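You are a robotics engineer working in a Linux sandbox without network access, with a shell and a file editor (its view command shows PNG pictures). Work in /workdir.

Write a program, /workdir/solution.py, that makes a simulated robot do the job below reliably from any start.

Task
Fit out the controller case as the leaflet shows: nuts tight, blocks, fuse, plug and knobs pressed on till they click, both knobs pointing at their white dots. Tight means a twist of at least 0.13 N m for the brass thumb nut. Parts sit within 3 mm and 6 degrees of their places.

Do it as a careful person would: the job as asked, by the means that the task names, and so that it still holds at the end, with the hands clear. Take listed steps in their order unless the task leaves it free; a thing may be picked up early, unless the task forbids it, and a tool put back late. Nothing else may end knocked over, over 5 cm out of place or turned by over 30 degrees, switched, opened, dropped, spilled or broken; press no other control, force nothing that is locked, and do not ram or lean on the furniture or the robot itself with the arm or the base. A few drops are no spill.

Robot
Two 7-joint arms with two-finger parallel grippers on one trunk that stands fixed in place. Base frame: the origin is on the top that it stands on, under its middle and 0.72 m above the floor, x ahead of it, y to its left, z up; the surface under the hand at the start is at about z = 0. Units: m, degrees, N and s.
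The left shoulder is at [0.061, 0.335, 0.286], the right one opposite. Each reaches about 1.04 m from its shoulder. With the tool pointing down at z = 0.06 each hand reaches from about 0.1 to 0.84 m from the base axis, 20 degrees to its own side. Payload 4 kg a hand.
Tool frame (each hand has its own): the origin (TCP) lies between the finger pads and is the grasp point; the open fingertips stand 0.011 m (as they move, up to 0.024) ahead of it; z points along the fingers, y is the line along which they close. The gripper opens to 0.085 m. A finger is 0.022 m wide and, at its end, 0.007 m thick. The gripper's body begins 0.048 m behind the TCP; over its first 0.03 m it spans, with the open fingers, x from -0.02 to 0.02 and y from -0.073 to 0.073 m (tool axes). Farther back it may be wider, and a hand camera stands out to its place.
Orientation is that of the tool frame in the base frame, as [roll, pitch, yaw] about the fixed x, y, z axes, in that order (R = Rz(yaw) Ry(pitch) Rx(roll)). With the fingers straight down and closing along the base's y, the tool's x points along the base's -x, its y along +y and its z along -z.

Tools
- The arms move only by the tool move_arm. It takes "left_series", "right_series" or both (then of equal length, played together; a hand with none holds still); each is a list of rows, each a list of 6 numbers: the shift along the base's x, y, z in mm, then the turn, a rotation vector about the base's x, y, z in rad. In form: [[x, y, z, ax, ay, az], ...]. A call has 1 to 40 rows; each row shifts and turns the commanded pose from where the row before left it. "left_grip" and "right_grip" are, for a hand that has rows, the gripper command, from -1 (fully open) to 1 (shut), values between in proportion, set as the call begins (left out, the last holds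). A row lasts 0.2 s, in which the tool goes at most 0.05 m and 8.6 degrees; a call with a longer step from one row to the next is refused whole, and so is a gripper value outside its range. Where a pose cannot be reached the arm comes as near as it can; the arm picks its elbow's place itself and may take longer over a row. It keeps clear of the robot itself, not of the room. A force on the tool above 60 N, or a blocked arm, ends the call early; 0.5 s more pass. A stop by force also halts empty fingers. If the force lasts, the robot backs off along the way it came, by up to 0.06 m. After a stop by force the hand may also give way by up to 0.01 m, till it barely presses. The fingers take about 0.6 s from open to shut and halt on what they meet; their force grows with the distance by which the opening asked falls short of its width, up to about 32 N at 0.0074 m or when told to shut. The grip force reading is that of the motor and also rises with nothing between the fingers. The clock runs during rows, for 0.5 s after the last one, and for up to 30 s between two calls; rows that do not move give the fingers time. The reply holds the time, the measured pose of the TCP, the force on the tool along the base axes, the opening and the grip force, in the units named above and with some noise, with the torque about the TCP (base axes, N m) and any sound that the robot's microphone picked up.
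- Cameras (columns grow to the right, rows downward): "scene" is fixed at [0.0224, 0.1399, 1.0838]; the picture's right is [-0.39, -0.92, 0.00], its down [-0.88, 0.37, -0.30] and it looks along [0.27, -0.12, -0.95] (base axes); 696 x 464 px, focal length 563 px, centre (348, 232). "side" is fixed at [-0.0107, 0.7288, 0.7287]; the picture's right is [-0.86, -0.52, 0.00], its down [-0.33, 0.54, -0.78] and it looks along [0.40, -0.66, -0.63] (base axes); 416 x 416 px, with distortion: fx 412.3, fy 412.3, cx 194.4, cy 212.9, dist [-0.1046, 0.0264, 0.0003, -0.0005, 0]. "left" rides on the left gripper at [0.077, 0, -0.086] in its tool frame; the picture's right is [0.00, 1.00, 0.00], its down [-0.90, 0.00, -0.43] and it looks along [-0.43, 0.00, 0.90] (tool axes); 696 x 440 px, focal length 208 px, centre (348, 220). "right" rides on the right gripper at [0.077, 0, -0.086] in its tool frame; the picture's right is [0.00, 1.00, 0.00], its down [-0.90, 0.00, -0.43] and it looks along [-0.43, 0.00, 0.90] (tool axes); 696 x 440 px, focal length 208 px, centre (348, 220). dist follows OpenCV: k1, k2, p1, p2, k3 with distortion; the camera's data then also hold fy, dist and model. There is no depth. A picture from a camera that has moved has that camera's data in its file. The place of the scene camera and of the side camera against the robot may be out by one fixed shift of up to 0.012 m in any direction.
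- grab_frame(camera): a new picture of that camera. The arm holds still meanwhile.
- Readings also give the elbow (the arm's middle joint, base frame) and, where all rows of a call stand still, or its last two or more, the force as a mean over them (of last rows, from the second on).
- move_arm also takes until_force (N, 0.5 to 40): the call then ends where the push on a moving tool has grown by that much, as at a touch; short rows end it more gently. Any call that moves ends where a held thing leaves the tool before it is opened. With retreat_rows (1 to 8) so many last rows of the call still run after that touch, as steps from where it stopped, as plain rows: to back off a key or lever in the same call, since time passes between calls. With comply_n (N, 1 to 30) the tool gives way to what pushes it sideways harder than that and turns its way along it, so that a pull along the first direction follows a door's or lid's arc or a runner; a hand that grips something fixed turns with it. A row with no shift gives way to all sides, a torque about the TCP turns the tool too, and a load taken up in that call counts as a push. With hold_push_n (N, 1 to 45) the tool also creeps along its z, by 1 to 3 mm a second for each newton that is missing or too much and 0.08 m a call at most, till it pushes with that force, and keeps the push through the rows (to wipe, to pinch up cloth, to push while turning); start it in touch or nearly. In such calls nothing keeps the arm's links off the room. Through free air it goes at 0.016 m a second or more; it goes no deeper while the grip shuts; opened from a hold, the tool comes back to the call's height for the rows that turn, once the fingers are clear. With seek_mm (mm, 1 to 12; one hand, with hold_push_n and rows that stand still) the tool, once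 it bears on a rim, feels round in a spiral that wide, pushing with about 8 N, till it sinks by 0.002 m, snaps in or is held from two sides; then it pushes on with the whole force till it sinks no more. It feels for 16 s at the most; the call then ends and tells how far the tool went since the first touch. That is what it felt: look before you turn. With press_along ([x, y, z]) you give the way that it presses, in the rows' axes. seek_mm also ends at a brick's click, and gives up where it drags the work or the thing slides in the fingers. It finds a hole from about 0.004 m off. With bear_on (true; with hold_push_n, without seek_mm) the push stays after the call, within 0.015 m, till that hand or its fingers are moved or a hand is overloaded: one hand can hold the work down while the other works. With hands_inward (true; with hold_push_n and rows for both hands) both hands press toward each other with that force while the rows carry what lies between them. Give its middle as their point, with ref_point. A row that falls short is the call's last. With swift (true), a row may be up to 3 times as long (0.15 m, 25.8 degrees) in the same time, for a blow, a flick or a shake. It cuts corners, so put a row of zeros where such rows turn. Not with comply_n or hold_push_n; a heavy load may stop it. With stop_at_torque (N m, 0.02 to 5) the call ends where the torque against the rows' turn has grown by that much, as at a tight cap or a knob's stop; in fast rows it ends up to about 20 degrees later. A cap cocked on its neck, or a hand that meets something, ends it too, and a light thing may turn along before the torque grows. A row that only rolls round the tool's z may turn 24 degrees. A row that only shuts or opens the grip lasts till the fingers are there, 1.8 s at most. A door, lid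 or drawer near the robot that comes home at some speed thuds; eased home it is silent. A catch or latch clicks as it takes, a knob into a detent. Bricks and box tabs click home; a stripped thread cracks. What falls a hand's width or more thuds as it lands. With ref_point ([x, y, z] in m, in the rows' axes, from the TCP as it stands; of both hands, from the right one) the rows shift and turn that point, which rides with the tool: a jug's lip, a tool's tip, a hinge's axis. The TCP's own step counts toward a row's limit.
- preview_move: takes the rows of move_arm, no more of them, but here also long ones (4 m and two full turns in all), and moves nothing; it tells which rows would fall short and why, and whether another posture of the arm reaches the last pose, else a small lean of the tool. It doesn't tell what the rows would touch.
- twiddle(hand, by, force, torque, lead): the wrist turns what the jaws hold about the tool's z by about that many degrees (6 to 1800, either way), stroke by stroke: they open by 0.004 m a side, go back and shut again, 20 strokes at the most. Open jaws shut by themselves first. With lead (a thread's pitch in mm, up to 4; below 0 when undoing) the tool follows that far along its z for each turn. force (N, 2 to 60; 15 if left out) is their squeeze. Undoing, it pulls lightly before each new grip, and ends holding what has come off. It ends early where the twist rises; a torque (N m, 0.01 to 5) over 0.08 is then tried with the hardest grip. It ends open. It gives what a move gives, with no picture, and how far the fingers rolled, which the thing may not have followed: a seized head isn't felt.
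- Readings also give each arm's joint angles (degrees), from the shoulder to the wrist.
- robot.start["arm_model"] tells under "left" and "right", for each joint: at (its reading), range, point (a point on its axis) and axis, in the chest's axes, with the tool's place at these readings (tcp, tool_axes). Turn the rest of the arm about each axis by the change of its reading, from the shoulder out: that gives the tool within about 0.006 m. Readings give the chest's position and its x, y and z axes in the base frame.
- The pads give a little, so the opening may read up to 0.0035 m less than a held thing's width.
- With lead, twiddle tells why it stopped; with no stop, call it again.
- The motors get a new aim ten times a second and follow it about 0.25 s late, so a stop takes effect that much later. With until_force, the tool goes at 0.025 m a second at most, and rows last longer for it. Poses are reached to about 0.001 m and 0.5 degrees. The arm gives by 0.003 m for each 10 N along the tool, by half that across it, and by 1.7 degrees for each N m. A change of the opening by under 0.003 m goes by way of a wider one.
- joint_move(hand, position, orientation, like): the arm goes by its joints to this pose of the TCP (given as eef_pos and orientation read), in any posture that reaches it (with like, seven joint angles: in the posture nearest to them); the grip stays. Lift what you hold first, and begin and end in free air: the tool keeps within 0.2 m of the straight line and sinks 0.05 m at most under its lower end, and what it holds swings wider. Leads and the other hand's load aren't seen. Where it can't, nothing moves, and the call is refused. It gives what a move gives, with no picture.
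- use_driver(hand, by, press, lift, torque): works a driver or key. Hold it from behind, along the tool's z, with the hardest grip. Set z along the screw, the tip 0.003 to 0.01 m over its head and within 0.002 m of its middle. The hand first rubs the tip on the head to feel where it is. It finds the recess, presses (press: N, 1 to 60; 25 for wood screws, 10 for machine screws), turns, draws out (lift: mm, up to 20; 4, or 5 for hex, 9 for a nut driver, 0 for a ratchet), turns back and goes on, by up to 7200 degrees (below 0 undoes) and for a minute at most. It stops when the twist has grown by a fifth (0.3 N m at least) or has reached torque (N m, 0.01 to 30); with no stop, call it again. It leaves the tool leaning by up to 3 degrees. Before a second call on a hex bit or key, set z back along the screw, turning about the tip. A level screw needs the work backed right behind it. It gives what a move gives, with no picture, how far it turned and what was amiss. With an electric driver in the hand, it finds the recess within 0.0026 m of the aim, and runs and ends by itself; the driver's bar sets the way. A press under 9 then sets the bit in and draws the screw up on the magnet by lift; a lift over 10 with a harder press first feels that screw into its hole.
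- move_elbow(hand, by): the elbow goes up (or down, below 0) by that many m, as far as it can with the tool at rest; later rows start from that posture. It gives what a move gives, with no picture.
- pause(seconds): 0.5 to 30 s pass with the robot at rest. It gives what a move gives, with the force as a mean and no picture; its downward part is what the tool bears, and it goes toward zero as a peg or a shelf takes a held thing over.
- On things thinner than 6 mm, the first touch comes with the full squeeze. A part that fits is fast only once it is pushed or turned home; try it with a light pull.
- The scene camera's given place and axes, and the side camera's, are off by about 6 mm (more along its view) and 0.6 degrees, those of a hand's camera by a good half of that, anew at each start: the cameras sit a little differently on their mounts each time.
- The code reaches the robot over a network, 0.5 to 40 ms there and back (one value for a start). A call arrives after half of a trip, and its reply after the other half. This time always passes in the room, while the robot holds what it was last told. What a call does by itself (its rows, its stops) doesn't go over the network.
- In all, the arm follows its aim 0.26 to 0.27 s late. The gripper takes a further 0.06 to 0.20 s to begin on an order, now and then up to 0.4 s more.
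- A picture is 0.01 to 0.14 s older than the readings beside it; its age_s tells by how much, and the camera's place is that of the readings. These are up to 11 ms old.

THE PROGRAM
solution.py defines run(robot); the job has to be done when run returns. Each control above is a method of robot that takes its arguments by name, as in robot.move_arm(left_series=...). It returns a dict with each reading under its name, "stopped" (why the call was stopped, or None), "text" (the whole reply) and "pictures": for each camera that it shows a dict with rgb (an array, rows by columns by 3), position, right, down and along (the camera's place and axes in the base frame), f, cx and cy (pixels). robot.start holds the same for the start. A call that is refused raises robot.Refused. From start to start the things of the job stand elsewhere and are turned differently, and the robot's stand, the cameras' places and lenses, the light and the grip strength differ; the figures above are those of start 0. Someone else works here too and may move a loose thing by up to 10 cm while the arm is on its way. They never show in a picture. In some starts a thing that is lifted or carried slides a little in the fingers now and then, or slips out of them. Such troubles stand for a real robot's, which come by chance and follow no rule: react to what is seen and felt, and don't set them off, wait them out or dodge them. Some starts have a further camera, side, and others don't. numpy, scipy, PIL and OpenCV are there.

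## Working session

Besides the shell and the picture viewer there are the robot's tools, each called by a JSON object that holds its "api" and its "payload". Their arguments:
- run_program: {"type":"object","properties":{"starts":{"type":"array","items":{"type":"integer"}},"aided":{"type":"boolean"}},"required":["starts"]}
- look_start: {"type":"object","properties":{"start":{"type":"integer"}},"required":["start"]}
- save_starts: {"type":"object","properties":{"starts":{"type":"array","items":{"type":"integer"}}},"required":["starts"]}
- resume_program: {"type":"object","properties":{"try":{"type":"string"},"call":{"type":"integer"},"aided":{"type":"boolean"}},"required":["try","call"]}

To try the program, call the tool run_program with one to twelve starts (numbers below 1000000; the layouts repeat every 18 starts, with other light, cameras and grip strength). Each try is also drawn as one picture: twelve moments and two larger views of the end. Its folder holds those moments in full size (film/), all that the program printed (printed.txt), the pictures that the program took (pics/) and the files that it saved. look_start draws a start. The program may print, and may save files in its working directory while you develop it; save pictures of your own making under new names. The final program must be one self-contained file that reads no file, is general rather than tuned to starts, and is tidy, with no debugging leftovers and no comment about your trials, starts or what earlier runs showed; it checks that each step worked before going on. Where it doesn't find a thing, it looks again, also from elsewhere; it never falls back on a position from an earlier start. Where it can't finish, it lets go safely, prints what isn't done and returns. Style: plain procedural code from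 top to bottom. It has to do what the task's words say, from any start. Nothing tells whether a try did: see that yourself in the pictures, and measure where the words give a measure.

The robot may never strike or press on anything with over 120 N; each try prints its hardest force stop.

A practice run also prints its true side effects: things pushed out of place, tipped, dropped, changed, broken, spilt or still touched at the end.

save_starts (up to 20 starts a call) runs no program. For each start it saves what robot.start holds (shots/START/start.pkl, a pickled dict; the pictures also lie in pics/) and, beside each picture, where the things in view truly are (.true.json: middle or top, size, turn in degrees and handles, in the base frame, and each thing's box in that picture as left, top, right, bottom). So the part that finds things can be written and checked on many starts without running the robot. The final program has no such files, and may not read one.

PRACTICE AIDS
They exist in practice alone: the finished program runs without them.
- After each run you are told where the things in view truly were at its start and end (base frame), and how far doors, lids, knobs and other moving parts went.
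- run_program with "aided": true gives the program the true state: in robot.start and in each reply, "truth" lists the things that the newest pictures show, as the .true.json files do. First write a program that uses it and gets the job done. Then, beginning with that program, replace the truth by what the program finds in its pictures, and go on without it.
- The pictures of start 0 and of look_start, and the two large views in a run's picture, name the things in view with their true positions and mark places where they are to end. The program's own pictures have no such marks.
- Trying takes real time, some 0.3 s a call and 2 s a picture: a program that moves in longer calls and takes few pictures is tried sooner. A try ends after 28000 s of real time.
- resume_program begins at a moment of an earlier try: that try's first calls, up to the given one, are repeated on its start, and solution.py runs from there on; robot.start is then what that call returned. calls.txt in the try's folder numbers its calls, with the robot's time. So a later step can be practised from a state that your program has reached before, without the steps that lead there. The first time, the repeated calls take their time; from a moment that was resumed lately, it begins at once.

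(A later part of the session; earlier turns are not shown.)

{"api": "run_program", "payload": {"starts": [200,201,202,203,204,205,206,207,208]}}

```text
start 200: the program ran to its end; ended at 1034 s after 666 calls; force stops 0; side effects: none; picture: runs/043_start200/film.png
truly, at the start (base frame, m): circuit board middle [0.339, -0.224, 0.018], turned -61.0 degrees; brass thumb nut middle [0.312, 0.337, 0.008], turned 61.0 degrees; brass thumb nut middle [0.452, 0.353, 0.008], turned -62.0 degrees; brass thumb nut middle [0.485, 0.217, 0.008], turned 92.0 degrees; four-way terminal block middle [0.284, 0.245, 0.011], turned 78.0 degrees; three-way terminal block middle [0.429, 0.297, 0.011], turned 24.0 degrees; four-way terminal block middle [0.375, 0.214, 0.011], turned -126.0 degrees; pointer knob middle [0.474, 0.263, 0.01], turned -73.0 degrees; pointer knob middle [0.553, 0.279, 0.01], turned -83.0 degrees; cube fuse middle [0.107, -0.027, 0.011], turned 69.0 degrees; switch plug middle [0.492, 0.162, 0.009], turned -6.0 degrees; folded orange t-shirt middle [0.399, 0.548, 0.029], turned -89.0 degrees; folded orange t-shirt middle [0.406, 0.551, 0.009], turned -91.0 degrees; orange switch lead middle [0.377, 0.11, 0.038]; controller leaflet middle [0.679, 0.01, 0.133], turned -90.0 degrees
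truly, at the end (base frame, m): circuit board middle [0.405, 0.01, 0.049], turned -90.0 degrees; brass thumb nut middle [0.365, 0.055, 0.041], turned 12.0 degrees; brass thumb nut middle [0.365, -0.035, 0.041], turned -107.0 degrees; brass thumb nut middle [0.365, 0.01, 0.041], turned 155.0 degrees; four-way terminal block middle [0.324, 0.062, 0.044], turned 90.0 degrees; three-way terminal block middle [0.324, 0.01, 0.044], turned -90.0 degrees; four-way terminal block middle [0.324, -0.042, 0.044], turned -91.0 degrees; pointer knob middle [0.477, -0.04, 0.051], turned -90.0 degrees; pointer knob middle [0.427, -0.04, 0.051], turned -89.0 degrees; cube fuse middle [0.477, 0.009, 0.045], turned 86.0 degrees; switch plug middle [0.471, 0.058, 0.042], turned -90.0 degrees; folded orange t-shirt middle [0.399, 0.548, 0.029], turned -89.0 degrees; folded orange t-shirt middle [0.406, 0.551, 0.009], turned -91.0 degrees
truly, parts that move: second ball valve lever turns from 90 (shut) to 0 (open) degrees: -0 at the start, -0 to -0 on the way, -0 at the end
The case is fitted out.

start 201: the program ran to its end; ended at 1015 s after 653 calls; force stops 0; side effects: none; picture: runs/043_start201/film.png
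truly, at the start (base frame, m): circuit board middle [0.384, -0.3, 0.018], turned -174.0 degrees; brass thumb nut middle [0.227, 0.247, 0.008], turned 52.0 degrees; brass thumb nut middle [0.328, 0.297, 0.008], turned -7.0 degrees; brass thumb nut middle [0.441, 0.236, 0.008], turned 128.0 degrees; four-way terminal block middle [0.179, 0.174, 0.011], turned -51.0 degrees; three-way terminal block middle [0.349, 0.232, 0.011], turned -2.0 degrees; four-way terminal block middle [0.387, 0.284, 0.011], turned 80.0 degrees; pointer knob middle [0.432, 0.292, 0.01], turned 144.0 degrees; pointer knob middle [0.556, 0.297, 0.01], turned -29.0 degrees; cube fuse middle [0.205, -0.359, 0.011], turned 128.0 degrees; switch plug middle [0.393, 0.214, 0.009], turned 74.0 degrees; folded orange t-shirt middle [0.399, 0.548, 0.029], turned -89.0 degrees; folded orange t-shirt middle [0.406, 0.551, 0.009], turned -91.0 degrees; orange switch lead middle [0.35, 0.134, 0.03]; controller leaflet middle [0.656, -0.051, 0.133], turned -86.0 degrees
truly, at the end (base frame, m): circuit board middle [0.405, 0.01, 0.049], turned -90.0 degrees; brass thumb nut middle [0.365, 0.055, 0.041], turned 5.0 degrees; brass thumb nut middle [0.365, -0.035, 0.041], turned 47.0 degrees; brass thumb nut middle [0.365, 0.01, 0.041], turned 94.0 degrees; four-way terminal block middle [0.325, 0.063, 0.044], turned -90.0 degrees; three-way terminal block middle [0.324, 0.011, 0.044], turned -90.0 degrees; four-way terminal block middle [0.324, -0.041, 0.044], turned 90.0 degrees; pointer knob middle [0.477, -0.04, 0.051], turned -89.0 degrees; pointer knob middle [0.427, -0.04, 0.051], turned -89.0 degrees; cube fuse middle [0.477, 0.01, 0.045], turned -90.0 degrees; switch plug middle [0.471, 0.058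, 0.042], turned -88.0 degrees; folded orange t-shirt middle [0.399, 0.548, 0.029], turned -89.0 degrees; folded orange t-shirt middle [0.406, 0.551, 0.009], turned -91.0 degrees
The case is fitted out.

start 202: the program ran to its end; ended at 1413 s after 950 calls; force stops 0; side effects: none; picture: runs/043_start202/film.png
truly, at the start (base frame, m): circuit board middle [0.381, -0.238, 0.018], turned 161.0 degrees; brass thumb nut middle [0.289, 0.21, 0.008], turned -54.0 degrees; brass thumb nut middle [0.305, 0.351, 0.008], turned -38.0 degrees; brass thumb nut middle [0.28, 0.304, 0.008], turned 165.0 degrees; four-way terminal block middle [0.184, 0.31, 0.011], turned -136.0 degrees; three-way terminal block middle [0.364, 0.233, 0.011], turned 12.0 degrees; four-way terminal block middle [0.525, 0.191, 0.011], turned -110.0 degrees; pointer knob middle [0.6, 0.282, 0.01], turned -129.0 degrees; pointer knob middle [0.518, 0.248, 0.01], turned 111.0 degrees; cube fuse middle [0.154, -0.143, 0.011], turned 147.0 degrees; switch plug middle [0.462, 0.15, 0.009], turned 100.0 degrees; orange switch lead middle [0.381, 0.128, 0.046]; controller leaflet middle [0.679, 0.01, 0.133], turned -90.0 degrees; folded orange t-shirt middle [0.398, 0.548, 0.029], turned -89.0 degrees; folded orange t-shirt middle [0.405, 0.551, 0.009], turned -91.0 degrees
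truly, at the end (base frame, m): circuit board middle [0.405, 0.01, 0.049], turned -90.0 degrees; brass thumb nut middle [0.365, -0.035, 0.041], turned -99.0 degrees; brass thumb nut middle [0.365, 0.01, 0.041], turned -34.0 degrees; brass thumb nut middle [0.365, 0.055, 0.041], turned 152.0 degrees; four-way terminal block middle [0.324, -0.041, 0.044], turned -90.0 degrees; three-way terminal block middle [0.324, 0.011, 0.044], turned -90.0 degrees; four-way terminal block middle [0.325, 0.063, 0.044], turned -90.0 degrees; pointer knob middle [0.427, -0.04, 0.051], turned -90.0 degrees; pointer knob middle [0.477, -0.04, 0.051], turned -90.0 degrees; cube fuse middle [0.477, 0.01, 0.045], turned -90.0 degrees; switch plug middle [0.472, 0.058, 0.043], turned -90.0 degrees; folded orange t-shirt middle [0.398, 0.548, 0.029], turned -89.0 degrees; folded orange t-shirt middle [0.405, 0.551, 0.009], turned -91.0 degrees
fuse: the fuse slipped out of the fingers
knob: the knob slipped out of the fingers
plug: the plug doesn't come free
plug: the fingers didn't close on the plug alone
plug: the fingers didn't close on the plug alone
The case is fitted out.

start 203: the program ran to its end; ended at 1342 s after 837 calls; force stops 0; side effects: none; picture: runs/043_start203/film.png
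truly, at the start (base frame, m): circuit board middle [0.313, -0.232, 0.018], turned 88.0 degrees; brass thumb nut middle [0.169, 0.325, 0.008], turned 67.0 degrees; brass thumb nut middle [0.298, 0.227, 0.008], turned -81.0 degrees; brass thumb nut middle [0.491, 0.223, 0.008], turned -32.0 degrees; four-way terminal block middle [0.245, 0.161, 0.011], turned -58.0 degrees; three-way terminal block middle [0.303, 0.287, 0.011], turned -103.0 degrees; four-way terminal block middle [0.375, 0.212, 0.011], turned -95.0 degrees; pointer knob middle [0.551, 0.301, 0.01], turned -15.0 degrees; pointer knob middle [0.6, 0.31, 0.01], turned 88.0 degrees; cube fuse middle [0.322, -0.362, 0.011], turned 99.0 degrees; switch plug middle [0.464, 0.165, 0.009], turned 141.0 degrees; folded orange t-shirt middle [0.398, 0.548, 0.029], turned -89.0 degrees; folded orange t-shirt middle [0.405, 0.551, 0.009], turned -91.0 degrees; orange switch lead middle [0.372, 0.138, 0.041]; controller leaflet middle [0.669, 0.028, 0.133], turned -92.0 degrees
truly, at the end (base frame, m): circuit board middle [0.405, 0.01, 0.049], turned -90.0 degrees; brass thumb nut middle [0.365, 0.055, 0.041], turned 129.0 degrees; brass thumb nut middle [0.365, -0.035, 0.041], turned 10.0 degrees; brass thumb nut middle [0.365, 0.01, 0.041], turned 1.0 degrees; four-way terminal block middle [0.324, 0.062, 0.044], turned -90.0 degrees; three-way terminal block middle [0.324, 0.01, 0.044], turned -90.0 degrees; four-way terminal block middle [0.324, -0.042, 0.044], turned -90.0 degrees; pointer knob middle [0.427, -0.04, 0.051], turned -91.0 degrees; pointer knob middle [0.477, -0.04, 0.051], turned -91.0 degrees; cube fuse middle [0.477, 0.01, 0.045], turned 90.0 degrees; switch plug middle [0.471, 0.058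, 0.043], turned -90.0 degrees; folded orange t-shirt middle [0.398, 0.548, 0.029], turned -89.0 degrees; folded orange t-shirt middle [0.405, 0.551, 0.009], turned -91.0 degrees
knob: the knob slipped out of the fingers
knob: the knob slipped out of the fingers
knob: a pose is beyond the left arm
knob: the knob slipped out of the fingers
The case is fitted out.

start 204: the program ran to its end; ended at 1675 s after 1149 calls; force stops 0; side effects: none; picture: runs/043_start204/film.png
truly, at the start (base frame, m): circuit board middle [0.272, -0.185, 0.018], turned -81.0 degrees; brass thumb nut middle [0.243, 0.218, 0.008], turned -113.0 degrees; brass thumb nut middle [0.398, 0.297, 0.008], turned 86.0 degrees; brass thumb nut middle [0.481, 0.293, 0.008], turned -154.0 degrees; four-way terminal block middle [0.181, 0.197, 0.011], turned -132.0 degrees; three-way terminal block middle [0.302, 0.243, 0.011], turned -110.0 degrees; four-way terminal block middle [0.422, 0.21, 0.011], turned -97.0 degrees; pointer knob middle [0.48, 0.236, 0.01], turned 77.0 degrees; pointer knob middle [0.377, 0.243, 0.01], turned -173.0 degrees; cube fuse middle [0.317, -0.33, 0.011], turned -110.0 degrees; switch plug middle [0.462, 0.136, 0.009], turned 141.0 degrees; orange switch lead middle [0.371, 0.13, 0.038]; folded orange t-shirt middle [0.399, 0.548, 0.029], turned -89.0 degrees; folded orange t-shirt middle [0.406, 0.551, 0.009], turned -91.0 degrees; controller leaflet middle [0.656, -0.081, 0.133], turned -93.0 degrees
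truly, at the end (base frame, m): circuit board middle [0.405, 0.01, 0.049], turned -90.0 degrees; brass thumb nut middle [0.365, 0.055, 0.041], turned -92.0 degrees; brass thumb nut middle [0.365, 0.01, 0.041], turned 10.0 degrees; brass thumb nut middle [0.365, -0.035, 0.041], turned 125.0 degrees; four-way terminal block middle [0.324, -0.042, 0.044], turned -91.0 degrees; three-way terminal block middle [0.324, 0.01, 0.044], turned -90.0 degrees; four-way terminal block middle [0.324, 0.062, 0.044], turned -90.0 degrees; pointer knob middle [0.477, -0.04, 0.051], turned -89.0 degrees; pointer knob middle [0.427, -0.04, 0.051], turned -90.0 degrees; cube fuse middle [0.477, 0.01, 0.045], turned -91.0 degrees; switch plug middle [0.471, 0.058, 0.043], turned -91.0 degrees; folded orange t-shirt middle [0.399, 0.548, 0.029], turned -89.0 degrees; folded orange t-shirt middle [0.406, 0.551, 0.009], turned -91.0 degrees
block3: the block3 slipped out of the fingers
block4: the block4 isn't where it was
The case is fitted out.

start 205: the program ran to its end; ended at 1510 s after 952 calls; force stops 0; side effects: none; picture: runs/043_start205/film.png
truly, at the start (base frame, m): circuit board middle [0.226, -0.376, 0.018], turned -11.0 degrees; brass thumb nut middle [0.311, 0.347, 0.008], turned -123.0 degrees; brass thumb nut middle [0.35, 0.303, 0.008], turned 74.0 degrees; brass thumb nut middle [0.344, 0.189, 0.008], turned -148.0 degrees; four-way terminal block middle [0.249, 0.152, 0.011], turned 8.0 degrees; three-way terminal block middle [0.268, 0.232, 0.011], turned -46.0 degrees; four-way terminal block middle [0.429, 0.138, 0.011], turned 139.0 degrees; pointer knob middle [0.547, 0.226, 0.01], turned 26.0 degrees; pointer knob middle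 [0.608, 0.247, 0.01], turned -159.0 degrees; cube fuse middle [0.44, -0.251, 0.011], turned 132.0 degrees; switch plug middle [0.456, 0.183, 0.007], turned 9.0 degrees; orange switch lead middle [0.354, 0.149, 0.042]; folded orange t-shirt middle [0.399, 0.548, 0.029], turned -89.0 degrees; folded orange t-shirt middle [0.406, 0.551, 0.009], turned -91.0 degrees; controller leaflet middle [0.677, -0.008, 0.133], turned -88.0 degrees
truly, at the end (base frame, m): circuit board middle [0.405, 0.01, 0.049], turned -90.0 degrees; brass thumb nut middle [0.365, 0.055, 0.041], turned -168.0 degrees; brass thumb nut middle [0.365, 0.01, 0.041], turned 99.0 degrees; brass thumb nut middle [0.365, -0.035, 0.041], turned 156.0 degrees; four-way terminal block middle [0.324, -0.042, 0.044], turned -90.0 degrees; three-way terminal block middle [0.324, 0.01, 0.044], turned -90.0 degrees; four-way terminal block middle [0.324, 0.062, 0.044], turned 90.0 degrees; pointer knob middle [0.477, -0.04, 0.051], turned -89.0 degrees; pointer knob middle [0.427, -0.04, 0.051], turned -91.0 degrees; cube fuse middle [0.477, 0.01, 0.046], turned 89.0 degrees; switch plug middle [0.47, 0.059, 0.043], turned -90.0 degrees; folded orange t-shirt middle [0.399, 0.548, 0.029], turned -89.0 degrees; folded orange t-shirt middle [0.406, 0.551, 0.009], turned -91.0 degrees
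plug: the plug didn't click home
The case is fitted out.

start 206: the program ran to its end; ended at 1970 s after 1309 calls; force stops 0; side effects: none; picture: runs/043_start206/film.png
truly, at the start (base frame, m): circuit board middle [0.291, -0.234, 0.018], turned -141.0 degrees; brass thumb nut middle [0.076, 0.187, 0.008], turned 179.0 degrees; brass thumb nut middle [0.388, 0.255, 0.008], turned -34.0 degrees; brass thumb nut middle [0.422, 0.184, 0.008], turned 94.0 degrees; four-way terminal block middle [0.079, 0.105, 0.011], turned 135.0 degrees; three-way terminal block middle [0.343, 0.212, 0.011], turned -105.0 degrees; four-way terminal block middle [0.297, 0.22, 0.011], turned -174.0 degrees; pointer knob middle [0.356, 0.144, 0.01], turned 175.0 degrees; pointer knob middle [0.452, 0.308, 0.01], turned -159.0 degrees; cube fuse middle [0.149, -0.403, 0.011], turned 177.0 degrees; switch plug middle [0.016, 0.111, 0.012], turned -159.0 degrees; controller leaflet middle [0.575, -0.006, 0.133], turned -92.0 degrees; folded orange t-shirt middle [0.298, 0.548, 0.029], turned -89.0 degrees; folded orange t-shirt middle [0.305, 0.551, 0.009], turned -91.0 degrees; orange switch lead middle [0.12, 0.122, 0.043]
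truly, at the end (base frame, m): circuit board middle [0.305, 0.01, 0.049], turned -90.0 degrees; brass thumb nut middle [0.265, 0.055, 0.041], turned 120.0 degrees; brass thumb nut middle [0.265, -0.035, 0.041], turned -118.0 degrees; brass thumb nut middle [0.265, 0.01, 0.041], turned 123.0 degrees; four-way terminal block middle [0.224, 0.062, 0.044], turned 90.0 degrees; three-way terminal block middle [0.224, 0.01, 0.044], turned -90.0 degrees; four-way terminal block middle [0.224, -0.042, 0.044], turned 90.0 degrees; pointer knob middle [0.377, -0.04, 0.051], turned -90.0 degrees; pointer knob middle [0.327, -0.04, 0.051], turned -89.0 degrees; cube fuse middle [0.377, 0.01, 0.044], turned -90.0 degrees; switch plug middle [0.371, 0.058, 0.043], turned -89.0 degrees; folded orange t-shirt middle [0.298, 0.548, 0.029], turned -89.0 degrees; folded orange t-shirt middle [0.305, 0.551, 0.009], turned -91.0 degrees
plug: no hand can take the plug where it lies
plug: the fingers didn't close on the plug alone
plug: the fingers didn't close on the plug alone
plug: the fingers didn't close on the plug alone
plug: the fingers didn't close on the plug alone
The case is fitted out.

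start 207: the program ran to its end; ended at 1092 s after 707 calls; force stops 0; side effects: none; picture: runs/043_start207/film.png
truly, at the start (base frame, m): circuit board middle [0.395, -0.533, 0.018], turned -65.0 degrees; brass thumb nut middle [0.255, -0.109, 0.008], turned 158.0 degrees; brass thumb nut middle [0.216, -0.038, 0.008], turned -136.0 degrees; brass thumb nut middle [0.361, 0.021, 0.008], turned 71.0 degrees; four-way terminal block middle [0.113, -0.234, 0.011], turned 34.0 degrees; three-way terminal block middle [0.248, -0.178, 0.011], turned 118.0 degrees; four-way terminal block middle [0.412, -0.087, 0.011], turned 5.0 degrees; pointer knob middle [0.503, -0.118, 0.01], turned -53.0 degrees; pointer knob middle [0.566, -0.034, 0.01], turned -126.0 degrees; cube fuse middle [0.219, -0.373, 0.011], turned -160.0 degrees; switch plug middle [0.485, -0.178, 0.009], turned -92.0 degrees; orange switch lead middle [0.354, -0.187, 0.029]; controller leaflet middle [0.664, -0.336, 0.133], turned -93.0 degrees
truly, at the end (base frame, m): circuit board middle [0.405, -0.29, 0.049], turned -90.0 degrees; brass thumb nut middle [0.365, -0.335, 0.041], turned 81.0 degrees; brass thumb nut middle [0.365, -0.245, 0.041], turned 145.0 degrees; brass thumb nut middle [0.365, -0.29, 0.041], turned 8.0 degrees; four-way terminal block middle [0.324, -0.238, 0.044], turned 90.0 degrees; three-way terminal block middle [0.324, -0.29, 0.044], turned 90.0 degrees; four-way terminal block middle [0.325, -0.342, 0.044], turned -89.0 degrees; pointer knob middle [0.428, -0.34, 0.051], turned -87.0 degrees; pointer knob middle [0.478, -0.339, 0.051], turned -88.0 degrees; cube fuse middle [0.477, -0.289, 0.045], turned -90.0 degrees; switch plug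 middle [0.471, -0.241, 0.042], turned -90.0 degrees; folded orange t-shirt middle [0.398, 0.248, 0.029], turned -89.0 degrees; folded orange t-shirt middle [0.406, 0.251, 0.009], turned -91.0 degrees
The case is fitted out.

start 208: the program ran to its end; ended at 1623 s after 1097 calls; force stops 0; side effects: none; picture: runs/043_start208/film.png
truly, at the start (base frame, m): circuit board middle [0.337, -0.292, 0.018], turned 55.0 degrees; brass thumb nut middle [0.118, 0.279, 0.008], turned 115.0 degrees; brass thumb nut middle [0.338, 0.197, 0.008], turned 112.0 degrees; brass thumb nut middle [0.243, 0.308, 0.008], turned -161.0 degrees; four-way terminal block middle [0.146, 0.131, 0.011], turned -135.0 degrees; three-way terminal block middle [0.287, 0.137, 0.011], turned -81.0 degrees; four-way terminal block middle [0.376, 0.21, 0.011], turned -96.0 degrees; pointer knob middle [0.452, 0.271, 0.01], turned -121.0 degrees; pointer knob middle [0.366, 0.329, 0.01], turned 42.0 degrees; cube fuse middle [0.028, -0.203, 0.011], turned -138.0 degrees; switch plug middle [0.43, 0.152, 0.009], turned -115.0 degrees; controller leaflet middle [0.592, -0.025, 0.133], turned -92.0 degrees; folded orange t-shirt middle [0.349, 0.548, 0.029], turned -89.0 degrees; orange switch lead middle [0.304, 0.137, 0.034]; folded orange t-shirt middle [0.356, 0.551, 0.009], turned -91.0 degrees
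truly, at the end (base frame, m): circuit board middle [0.355, 0.01, 0.049], turned -90.0 degrees; brass thumb nut middle [0.315, 0.01, 0.041], turned -140.0 degrees; brass thumb nut middle [0.315, -0.035, 0.041], turned 75.0 degrees; brass thumb nut middle [0.315, 0.055, 0.041], turned -136.0 degrees; four-way terminal block middle [0.274, 0.062, 0.044], turned -90.0 degrees; three-way terminal block middle [0.274, 0.01, 0.044], turned -90.0 degrees; four-way terminal block middle [0.274, -0.042, 0.044], turned -90.0 degrees; pointer knob middle [0.427, -0.04, 0.051], turned -90.0 degrees; pointer knob middle [0.377, -0.04, 0.051], turned -87.0 degrees; cube fuse middle [0.427, 0.011, 0.045], turned -90.0 degrees; switch plug middle [0.421, 0.058, 0.042], turned -90.0 degrees; folded orange t-shirt middle [0.349, 0.548, 0.029], turned -89.0 degrees; folded orange t-shirt middle [0.356, 0.551, 0.009], turned -91.0 degrees
truly, parts that move: second ball valve lever turns from 90 (shut) to 0 (open) degrees: -0 at the start, -0 to -0 on the way, -0 at the end; ball valve lever turns from 90 (shut) to 0 (open) degrees: -0 at the start, -0 to -0 on the way, -0 at the end
board: the board slipped out of the fingers
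nut: the nut slipped out of the fingers
The case is fitted out.
```

View /workdir/runs/043_start203/film.png

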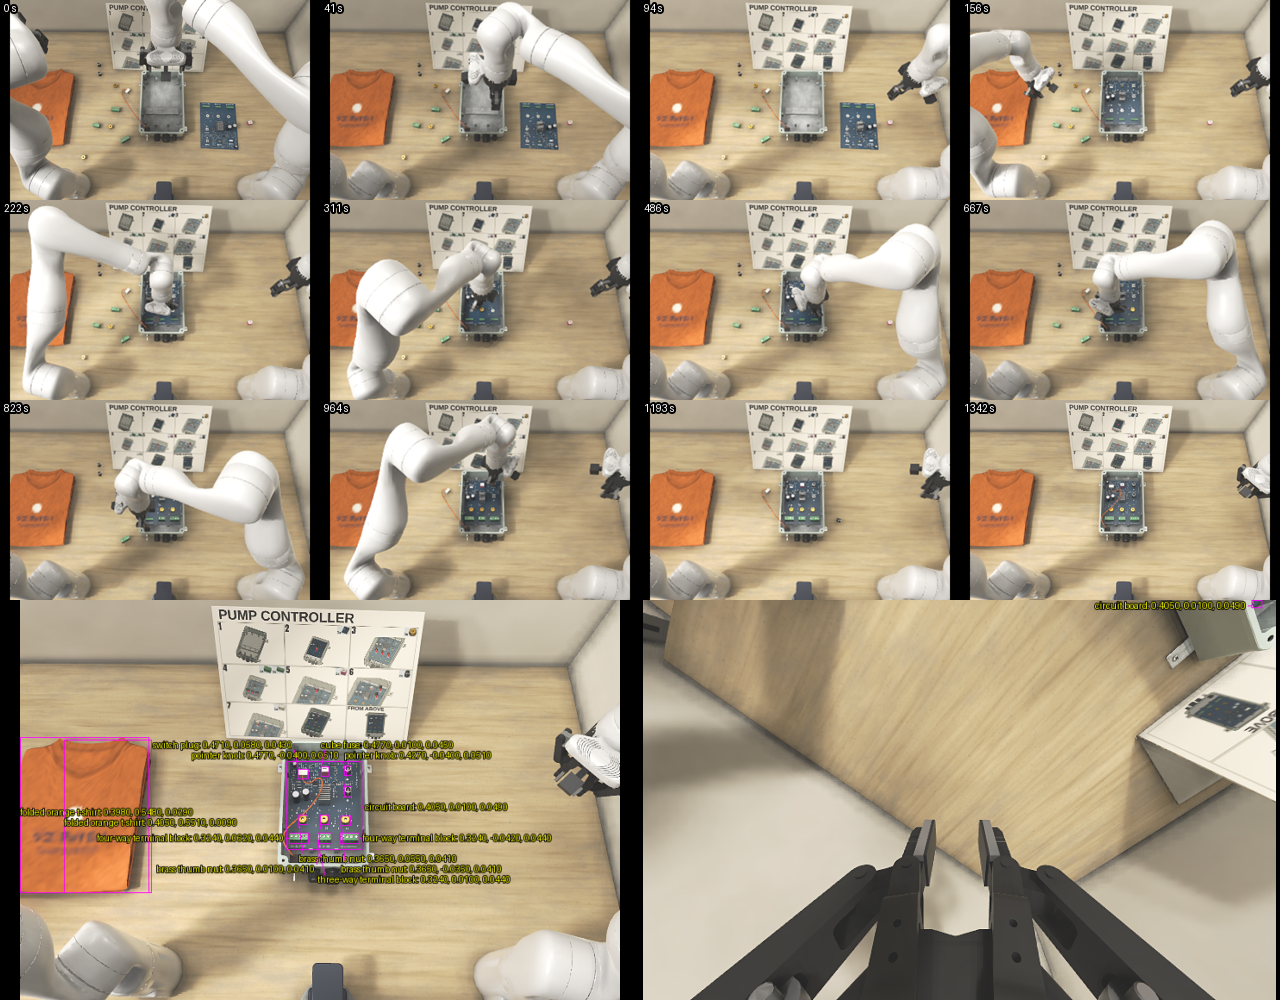

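```bash
cd /workdir && md5sum solution.py && df -h /workdir | tail -1
```

```text
7fb520ced11b71e9612b47c974eacad0  solution.py
/dev/vda        252G   15G   67G  18% /
```

{"api": "run_program", "payload": {"starts": [209,210,211,212,213,214,215,216,217]}}

```text
start 209: the program ran to its end; ended at 1302 s after 837 calls; force stops 0; side effects: none; picture: runs/044_start209/film.png
truly, at the start (base frame, m): circuit board middle [0.249, -0.246, 0.018], turned 159.0 degrees; brass thumb nut middle [0.037, 0.257, 0.008], turned -84.0 degrees; brass thumb nut middle [0.325, 0.33, 0.008], turned -62.0 degrees; brass thumb nut middle [0.368, 0.247, 0.008], turned 21.0 degrees; four-way terminal block middle [0.193, 0.264, 0.011], turned 21.0 degrees; three-way terminal block middle [0.204, 0.213, 0.011], turned -4.0 degrees; four-way terminal block middle [0.251, 0.25, 0.011], turned -73.0 degrees; pointer knob middle [0.305, 0.238, 0.01], turned -21.0 degrees; pointer knob middle [0.415, 0.146, 0.01], turned -2.0 degrees; cube fuse middle [0.105, -0.162, 0.011], turned 38.0 degrees; switch plug middle [0.361, 0.145, 0.009], turned 150.0 degrees; controller leaflet middle [0.562, 0.039, 0.133], turned -88.0 degrees; folded orange t-shirt middle [0.299, 0.548, 0.029], turned -89.0 degrees; orange switch lead middle [0.268, 0.134, 0.038]; folded orange t-shirt middle [0.306, 0.551, 0.009], turned -91.0 degrees
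truly, at the end (base frame, m): circuit board middle [0.305, 0.01, 0.049], turned -90.0 degrees; brass thumb nut middle [0.265, 0.055, 0.041], turned -53.0 degrees; brass thumb nut middle [0.265, -0.035, 0.041], turned -5.0 degrees; brass thumb nut middle [0.265, 0.01, 0.041], turned 2.0 degrees; four-way terminal block middle [0.224, 0.062, 0.044], turned 90.0 degrees; three-way terminal block middle [0.224, 0.01, 0.044], turned -90.0 degrees; four-way terminal block middle [0.224, -0.042, 0.044], turned -90.0 degrees; pointer knob middle [0.377, -0.04, 0.051], turned -90.0 degrees; pointer knob middle [0.327, -0.04, 0.051], turned -89.0 degrees; cube fuse middle [0.377, 0.009, 0.046], turned 90.0 degrees; switch plug middle [0.371, 0.058, 0.043], turned -90.0 degrees; folded orange t-shirt middle [0.299, 0.548, 0.029], turned -89.0 degrees; folded orange t-shirt middle [0.306, 0.551, 0.009], turned -91.0 degrees
board: the board slipped out of the fingers
fuse: the fuse slipped out of the fingers
The case is fitted out.

start 210: the program ran to its end; ended at 1116 s after 698 calls; force stops 0; side effects: none; picture: runs/044_start210/film.png
truly, at the start (base frame, m): circuit board middle [0.401, -0.288, 0.018], turned -171.0 degrees; brass thumb nut middle [0.155, 0.218, 0.008], turned -40.0 degrees; brass thumb nut middle [0.454, 0.292, 0.008], turned 141.0 degrees; brass thumb nut middle [0.345, 0.342, 0.008], turned 118.0 degrees; four-way terminal block middle [0.214, 0.238, 0.011], turned -84.0 degrees; three-way terminal block middle [0.259, 0.229, 0.011], turned -87.0 degrees; four-way terminal block middle [0.478, 0.209, 0.011], turned -67.0 degrees; pointer knob middle [0.401, 0.284, 0.01], turned -97.0 degrees; pointer knob middle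 [0.396, 0.331, 0.01], turned 130.0 degrees; cube fuse middle [0.283, -0.287, 0.011], turned 178.0 degrees; switch plug middle [0.466, 0.137, 0.009], turned 55.0 degrees; orange switch lead middle [0.377, 0.101, 0.038]; controller leaflet middle [0.655, 0.064, 0.133], turned -91.0 degrees; folded orange t-shirt middle [0.398, 0.548, 0.029], turned -89.0 degrees; folded orange t-shirt middle [0.405, 0.551, 0.009], turned -91.0 degrees
truly, at the end (base frame, m): circuit board middle [0.405, 0.01, 0.049], turned -90.0 degrees; brass thumb nut middle [0.365, 0.055, 0.041], turned -98.0 degrees; brass thumb nut middle [0.365, 0.01, 0.041], turned 125.0 degrees; brass thumb nut middle [0.365, -0.035, 0.041], turned 53.0 degrees; four-way terminal block middle [0.324, -0.042, 0.044], turned -90.0 degrees; three-way terminal block middle [0.324, 0.01, 0.044], turned -91.0 degrees; four-way terminal block middle [0.324, 0.062, 0.044], turned -90.0 degrees; pointer knob middle [0.477, -0.04, 0.051], turned -89.0 degrees; pointer knob middle [0.427, -0.04, 0.051], turned -92.0 degrees; cube fuse middle [0.477, 0.01, 0.044], turned 90.0 degrees; switch plug middle [0.471, 0.058, 0.042], turned -90.0 degrees; folded orange t-shirt middle [0.398, 0.548, 0.029], turned -89.0 degrees; folded orange t-shirt middle [0.405, 0.551, 0.009], turned -91.0 degrees
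The case is fitted out.

start 211: the program ran to its end; ended at 1056 s after 676 calls; force stops 0; side effects: none; picture: runs/044_start211/film.png
truly, at the start (base frame, m): circuit board middle [0.383, -0.286, 0.018], turned 16.0 degrees; brass thumb nut middle [0.221, 0.25, 0.008], turned 106.0 degrees; brass thumb nut middle [0.318, 0.194, 0.008], turned 116.0 degrees; brass thumb nut middle [0.49, 0.277, 0.008], turned -81.0 degrees; four-way terminal block middle [0.339, 0.13, 0.011], turned 103.0 degrees; three-way terminal block middle [0.228, 0.211, 0.011], turned -17.0 degrees; four-way terminal block middle [0.43, 0.257, 0.011], turned -59.0 degrees; pointer knob middle [0.502, 0.235, 0.01], turned -112.0 degrees; pointer knob middle [0.388, 0.222, 0.01], turned 160.0 degrees; cube fuse middle [0.075, -0.192, 0.011], turned 23.0 degrees; switch plug middle [0.495, 0.178, 0.009], turned -172.0 degrees; orange switch lead middle [0.381, 0.136, 0.044]; folded orange t-shirt middle [0.398, 0.548, 0.029], turned -89.0 degrees; controller leaflet middle [0.679, 0.01, 0.133], turned -90.0 degrees; folded orange t-shirt middle [0.405, 0.551, 0.009], turned -91.0 degrees
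truly, at the end (base frame, m): circuit board middle [0.405, 0.01, 0.049], turned -90.0 degrees; brass thumb nut middle [0.365, 0.055, 0.041], turned 103.0 degrees; brass thumb nut middle [0.365, -0.035, 0.041], turned 105.0 degrees; brass thumb nut middle [0.365, 0.01, 0.041], turned -161.0 degrees; four-way terminal block middle [0.325, -0.042, 0.044], turned 90.0 degrees; three-way terminal block middle [0.324, 0.01, 0.044], turned -90.0 degrees; four-way terminal block middle [0.324, 0.062, 0.044], turned -90.0 degrees; pointer knob middle [0.428, -0.04, 0.051], turned -88.0 degrees; pointer knob middle [0.478, -0.04, 0.051], turned -89.0 degrees; cube fuse middle [0.478, 0.01, 0.046], turned 90.0 degrees; switch plug middle [0.471, 0.058, 0.042], turned -91.0 degrees; folded orange t-shirt middle [0.398, 0.548, 0.029], turned -89.0 degrees; folded orange t-shirt middle [0.405, 0.551, 0.009], turned -91.0 degrees
truly, parts that move: second ball valve lever turns from 90 (shut) to 0 (open) degrees: -0 at the start, -0 to -0 on the way, -0 at the end
The case is fitted out.

start 212: the program ran to its end; ended at 1172 s after 721 calls; force stops 0; side effects: none; picture: runs/044_start212/film.png
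truly, at the start (base frame, m): circuit board middle [0.353, -0.23, 0.018], turned 99.0 degrees; brass thumb nut middle [0.19, 0.324, 0.008], turned -27.0 degrees; brass thumb nut middle [0.294, 0.346, 0.008], turned 168.0 degrees; brass thumb nut middle [0.396, 0.307, 0.008], turned 15.0 degrees; four-way terminal block middle [0.132, 0.219, 0.011], turned 30.0 degrees; three-way terminal block middle [0.323, 0.238, 0.011], turned -154.0 degrees; four-way terminal block middle [0.501, 0.179, 0.011], turned -149.0 degrees; pointer knob middle [0.406, 0.207, 0.01], turned -9.0 degrees; pointer knob middle [0.372, 0.265, 0.01], turned -140.0 degrees; cube fuse middle [0.141, -0.269, 0.011], turned -103.0 degrees; switch plug middle [0.454, 0.137, 0.009], turned -97.0 degrees; folded orange t-shirt middle [0.398, 0.548, 0.029], turned -89.0 degrees; folded orange t-shirt middle [0.405, 0.551, 0.009], turned -91.0 degrees; orange switch lead middle [0.334, 0.128, 0.03]; controller leaflet middle [0.66, 0.059, 0.133], turned -88.0 degrees
truly, at the end (base frame, m): circuit board middle [0.405, 0.011, 0.049], turned -90.0 degrees; brass thumb nut middle [0.365, 0.055, 0.041], turned -80.0 degrees; brass thumb nut middle [0.365, 0.01, 0.041], turned -99.0 degrees; brass thumb nut middle [0.365, -0.035, 0.041], turned -19.0 degrees; four-way terminal block middle [0.324, 0.063, 0.044], turned -90.0 degrees; three-way terminal block middle [0.324, 0.011, 0.044], turned -90.0 degrees; four-way terminal block middle [0.324, -0.041, 0.044], turned -90.0 degrees; pointer knob middle [0.427, -0.039, 0.051], turned -91.0 degrees; pointer knob middle [0.477, -0.039, 0.051], turned -90.0 degrees; cube fuse middle [0.477, 0.011, 0.044], turned -91.0 degrees; switch plug middle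 [0.471, 0.059, 0.042], turned -89.0 degrees; folded orange t-shirt middle [0.398, 0.548, 0.029], turned -89.0 degrees; folded orange t-shirt middle [0.405, 0.551, 0.009], turned -91.0 degrees
truly, parts that move: second ball valve lever turns from 90 (shut) to 0 (open) degrees: -0 at the start, -0 to -0 on the way, -0 at the end
nut: the nut slipped out of the fingers
The case is fitted out.

start 213: the program ran to its end; ended at 2044 s after 1392 calls; force stops 0; side effects: none; picture: runs/044_start213/film.png
truly, at the start (base frame, m): circuit board middle [0.108, -0.574, 0.018], turned 167.0 degrees; brass thumb nut middle [0.147, -0.05, 0.008], turned 66.0 degrees; brass thumb nut middle [0.366, 0.024, 0.008], turned 104.0 degrees; brass thumb nut middle [0.392, -0.02, 0.008], turned 65.0 degrees; four-way terminal block middle [0.218, -0.033, 0.011], turned -1.0 degrees; three-way terminal block middle [0.312, -0.023, 0.011], turned -89.0 degrees; four-way terminal block middle [0.237, -0.126, 0.011], turned -173.0 degrees; pointer knob middle [0.371, -0.11, 0.01], turned -177.0 degrees; pointer knob middle [0.465, 0.088, 0.01], turned -60.0 degrees; cube fuse middle [0.335, -0.548, 0.011], turned 42.0 degrees; switch plug middle [0.443, -0.063, 0.009], turned -18.0 degrees; controller leaflet middle [0.619, -0.231, 0.133], turned -91.0 degrees; orange switch lead middle [0.324, -0.123, 0.038]
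truly, at the end (base frame, m): circuit board middle [0.355, -0.24, 0.049], turned -90.0 degrees; brass thumb nut middle [0.315, -0.195, 0.041], turned -16.0 degrees; brass thumb nut middle [0.315, -0.285, 0.041], turned 24.0 degrees; brass thumb nut middle [0.315, -0.24, 0.041], turned 2.0 degrees; four-way terminal block middle [0.274, -0.292, 0.044], turned -90.0 degrees; three-way terminal block middle [0.274, -0.24, 0.044], turned -90.0 degrees; four-way terminal block middle [0.274, -0.188, 0.044], turned 90.0 degrees; pointer knob middle [0.427, -0.29, 0.051], turned -89.0 degrees; pointer knob middle [0.512, -0.217, 0.007], turned -73.0 degrees; cube fuse middle [0.427, -0.239, 0.045], turned 90.0 degrees; switch plug middle [0.443, -0.065, 0.009], turned -27.0 degrees; folded orange t-shirt middle [0.349, 0.298, 0.029], turned -89.0 degrees; folded orange t-shirt middle [0.356, 0.301, 0.009], turned -91.0 degrees
truly, parts that move: second ball valve lever turns from 90 (shut) to 0 (open) degrees: -0 at the start, -0 to -0 on the way, -0 at the end; ball valve lever turns from 90 (shut) to 0 (open) degrees: -0 at the start, -0 to -0 on the way, -0 at the end
board: the board has shifted in the fingers
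knob: the knob slipped out of the fingers
knob: no hand can take the knob where it lies
knob: no hand can take the knob where it lies
knob: no hand can take the knob where it lies
knob: no hand can take the knob where it lies
knob: no hand can take the knob where it lies
knob: no hand can take the knob where it lies
knob: no hand can take the knob where it lies
knob: no hand can take the knob where it lies
knob: no hand can take the knob where it lies
knob: no hand can take the knob where it lies
knob: no hand can take the knob where it lies
knob: no hand can take the knob where it lies
knob: no hand can take the knob where it lies
knob: no hand can take the knob where it lies
knob: no hand can take the knob where it lies
knob: no hand can take the knob where it lies
knob: no hand can take the knob where it lies
knob: no hand can take the knob where it lies
knob: no hand can take the knob where it lies
knob: no hand can take the knob where it lies
knob: no hand can take the knob where it lies
knob: no hand can take the knob where it lies
knob: no hand can take the knob where it lies
knob: the knob isn't where it was
knob: no hand can take the knob where it lies
knob: no hand can take the knob where it lies
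knob: no hand can take the knob where it lies
knob: no hand can take the knob where it lies
knob: no hand can take the knob where it lies
knob: no hand can take the knob where it lies
knob: no hand can take the knob where it lies
knob: no hand can take the knob where it lies
knob: no hand can take the knob where it lies
knob: no hand can take the knob where it lies
knob: no hand can take the knob where it lies
Stopped because the knob couldn't be fitted. Not fitted: knob, plug.

start 214: the program ran to its end; ended at 1614 s after 1108 calls; force stops 0; side effects: none; picture: runs/044_start214/film.png
truly, at the start (base frame, m): circuit board middle [0.354, -0.234, 0.018], turned -151.0 degrees; brass thumb nut middle [0.155, 0.251, 0.008], turned 179.0 degrees; brass thumb nut middle [0.447, 0.247, 0.008], turned 170.0 degrees; brass thumb nut middle [0.291, 0.234, 0.008], turned -153.0 degrees; four-way terminal block middle [0.087, 0.203, 0.011], turned -111.0 degrees; three-way terminal block middle [0.2, 0.265, 0.011], turned 63.0 degrees; four-way terminal block middle [0.275, 0.154, 0.011], turned -41.0 degrees; pointer knob middle [0.467, 0.314, 0.01], turned 162.0 degrees; pointer knob middle [0.51, 0.299, 0.01], turned 64.0 degrees; cube fuse middle [0.153, -0.08, 0.011], turned 170.0 degrees; switch plug middle [0.392, 0.213, 0.009], turned 127.0 degrees; folded orange t-shirt middle [0.399, 0.548, 0.029], turned -89.0 degrees; folded orange t-shirt middle [0.406, 0.551, 0.009], turned -91.0 degrees; orange switch lead middle [0.337, 0.167, 0.041]; controller leaflet middle [0.682, 0.068, 0.133], turned -90.0 degrees
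truly, at the end (base frame, m): circuit board middle [0.405, 0.01, 0.049], turned -90.0 degrees; brass thumb nut middle [0.365, -0.035, 0.041], turned 132.0 degrees; brass thumb nut middle [0.365, 0.01, 0.041], turned -133.0 degrees; brass thumb nut middle [0.365, 0.055, 0.041], turned -138.0 degrees; four-way terminal block middle [0.324, 0.062, 0.044], turned -90.0 degrees; three-way terminal block middle [0.324, 0.01, 0.044], turned 90.0 degrees; four-way terminal block middle [0.324, -0.042, 0.044], turned -90.0 degrees; pointer knob middle [0.477, -0.04, 0.051], turned -89.0 degrees; pointer knob middle [0.427, -0.04, 0.051], turned -89.0 degrees; cube fuse middle [0.477, 0.01, 0.045], turned -90.0 degrees; switch plug middle [0.471, 0.058, 0.043], turned -91.0 degrees; folded orange t-shirt middle [0.399, 0.548, 0.029], turned -89.0 degrees; folded orange t-shirt middle [0.406, 0.551, 0.009], turned -91.0 degrees
block4: the fingers didn't close on the block4 alone
The case is fitted out.

start 215: the program ran to its end; ended at 1245 s after 747 calls; force stops 0; side effects: none; picture: runs/044_start215/film.png
truly, at the start (base frame, m): circuit board middle [0.195, -0.571, 0.018], turned -130.0 degrees; brass thumb nut middle [0.222, 0.069, 0.008], turned 41.0 degrees; brass thumb nut middle [0.341, 0.089, 0.008], turned 29.0 degrees; brass thumb nut middle [0.489, 0.029, 0.008], turned -14.0 degrees; four-way terminal block middle [0.165, -0.097, 0.011], turned -88.0 degrees; three-way terminal block middle [0.408, 0.004, 0.011], turned -77.0 degrees; four-way terminal block middle [0.338, 0.018, 0.011], turned -114.0 degrees; pointer knob middle [0.475, -0.107, 0.01], turned 74.0 degrees; pointer knob middle [0.43, -0.056, 0.01],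 turned 146.0 degrees; cube fuse middle [0.249, -0.397, 0.011], turned -121.0 degrees; switch plug middle [0.439, -0.095, 0.009], turned -84.0 degrees; controller leaflet middle [0.61, -0.243, 0.133], turned -90.0 degrees; orange switch lead middle [0.309, -0.128, 0.03]
truly, at the end (base frame, m): circuit board middle [0.355, -0.24, 0.049], turned -90.0 degrees; brass thumb nut middle [0.315, -0.285, 0.041], turned -41.0 degrees; brass thumb nut middle [0.315, -0.195, 0.041], turned 120.0 degrees; brass thumb nut middle [0.315, -0.24, 0.041], turned -37.0 degrees; four-way terminal block middle [0.274, -0.188, 0.044], turned -90.0 degrees; three-way terminal block middle [0.274, -0.24, 0.044], turned -90.0 degrees; four-way terminal block middle [0.275, -0.292, 0.044], turned 90.0 degrees; pointer knob middle [0.378, -0.29, 0.051], turned -91.0 degrees; pointer knob middle [0.428, -0.29, 0.051], turned -89.0 degrees; cube fuse middle [0.427, -0.24, 0.045], turned -91.0 degrees; switch plug middle [0.421, -0.192, 0.042], turned -90.0 degrees; folded orange t-shirt middle [0.348, 0.298, 0.029], turned -89.0 degrees; folded orange t-shirt middle [0.356, 0.301, 0.009], turned -91.0 degrees
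truly, parts that move: second ball valve lever turns from 90 (shut) to 0 (open) degrees: -0 at the start, -0 to -0 on the way, -0 at the end
nut: the nut isn't where it was
The case is fitted out.

start 216: the program ran to its end; ended at 1316 s after 858 calls; force stops 0; side effects: none; picture: runs/044_start216/film.png
truly, at the start (base frame, m): circuit board middle [0.431, -0.301, 0.018], turned -85.0 degrees; brass thumb nut middle [0.282, 0.323, 0.008], turned -88.0 degrees; brass thumb nut middle [0.379, 0.336, 0.008], turned 110.0 degrees; brass thumb nut middle [0.326, 0.183, 0.008], turned 108.0 degrees; four-way terminal block middle [0.216, 0.226, 0.011], turned -41.0 degrees; three-way terminal block middle [0.381, 0.137, 0.011], turned -152.0 degrees; four-way terminal block middle [0.265, 0.173, 0.011], turned -29.0 degrees; pointer knob middle [0.431, 0.144, 0.01], turned -65.0 degrees; pointer knob middle [0.433, 0.318, 0.01], turned -153.0 degrees; switch plug middle [0.393, 0.214, 0.009], turned 40.0 degrees; folded orange t-shirt middle [0.398, 0.548, 0.029], turned -89.0 degrees; orange switch lead middle [0.335, 0.132, 0.03]; folded orange t-shirt middle [0.405, 0.551, 0.009], turned -91.0 degrees; controller leaflet middle [0.679, 0.01, 0.133], turned -90.0 degrees
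truly, at the end (base frame, m): circuit board middle [0.405, 0.011, 0.049], turned -90.0 degrees; brass thumb nut middle [0.365, -0.035, 0.041], turned -130.0 degrees; brass thumb nut middle [0.365, 0.01, 0.041], turned 79.0 degrees; brass thumb nut middle [0.365, 0.055, 0.041], turned 65.0 degrees; four-way terminal block middle [0.324, 0.063, 0.044], turned -90.0 degrees; three-way terminal block middle [0.324, 0.011, 0.044], turned -90.0 degrees; four-way terminal block middle [0.324, -0.041, 0.044], turned -90.0 degrees; pointer knob middle [0.477, -0.039, 0.051], turned -89.0 degrees; pointer knob middle [0.427, -0.039, 0.051], turned -89.0 degrees; cube fuse middle [0.477, 0.011, 0.044], turned -90.0 degrees; switch plug middle [0.471, 0.059, 0.043], turned -90.0 degrees; folded orange t-shirt middle [0.398, 0.548, 0.029], turned -89.0 degrees; folded orange t-shirt middle [0.405, 0.551, 0.009], turned -91.0 degrees
truly, parts that move: second ball valve lever turns from 90 (shut) to 0 (open) degrees: -0 at the start, -0 to -0 on the way, -0 at the end
fuse: the fuse slipped out of the fingers
knob: the knob has shifted in the fingers
The case is fitted out.

start 217: the program ran to its end; ended at 1622 s after 1088 calls; force stops 0; side effects: none; picture: runs/044_start217/film.png
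truly, at the start (base frame, m): circuit board middle [0.689, -0.728, 0.018], turned -62.0 degrees; brass thumb nut middle [0.518, -0.362, 0.008], turned 97.0 degrees; brass thumb nut middle [0.565, -0.203, 0.008], turned 137.0 degrees; brass thumb nut middle [0.576, -0.134, 0.008], turned -148.0 degrees; four-way terminal block middle [0.477, -0.402, 0.011], turned -63.0 degrees; three-way terminal block middle [0.464, -0.313, 0.011], turned -94.0 degrees; four-way terminal block middle [0.658, -0.276, 0.011], turned -60.0 degrees; pointer knob middle [0.711, -0.222, 0.01], turned -172.0 degrees; pointer knob middle [0.58, -0.06, 0.01], turned -47.0 degrees; cube fuse middle [0.941, -0.615, 0.011], turned -125.0 degrees; switch plug middle [0.663, -0.211, 0.009], turned -17.0 degrees; folded orange t-shirt middle [0.319, -0.038, 0.029], turned -44.0 degrees; folded orange t-shirt middle [0.321, -0.031, 0.009], turned -46.0 degrees; orange switch lead middle [0.607, -0.344, 0.045]
truly, at the end (base frame, m): circuit board middle [0.704, -0.414, 0.049], turned -45.0 degrees; brass thumb nut middle [0.707, -0.474, 0.041], turned 46.0 degrees; brass thumb nut middle [0.643, -0.41, 0.041], turned 109.0 degrees; brass thumb nut middle [0.675, -0.442, 0.041], turned 170.0 degrees; four-way terminal block middle [0.683, -0.508, 0.044], turned -45.0 degrees; three-way terminal block middle [0.647, -0.471, 0.044], turned -45.0 degrees; four-way terminal block middle [0.61, -0.434, 0.044], turned -45.0 degrees; pointer knob middle [0.79, -0.398, 0.051], turned -44.0 degrees; pointer knob middle [0.755, -0.434, 0.051], turned -45.0 degrees; cube fuse middle [0.755, -0.363, 0.044], turned -44.0 degrees; switch plug middle [0.717, -0.333, 0.042], turned -45.0 degrees; orange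 switch lead middle [0.612, -0.378, 0.071]; controller leaflet middle [0.897, -0.22, 0.133], turned -45.0 degrees; folded orange t-shirt middle [0.319, -0.038, 0.029], turned -44.0 degrees; folded orange t-shirt middle [0.321, -0.031, 0.009], turned -46.0 degrees
truly, parts that move: second ball valve lever turns from 90 (shut) to 0 (open) degrees: -0 at the start, -0 to -0 on the way, -0 at the end
The case is fitted out.
Clearing away: no free way for the right arm.
```

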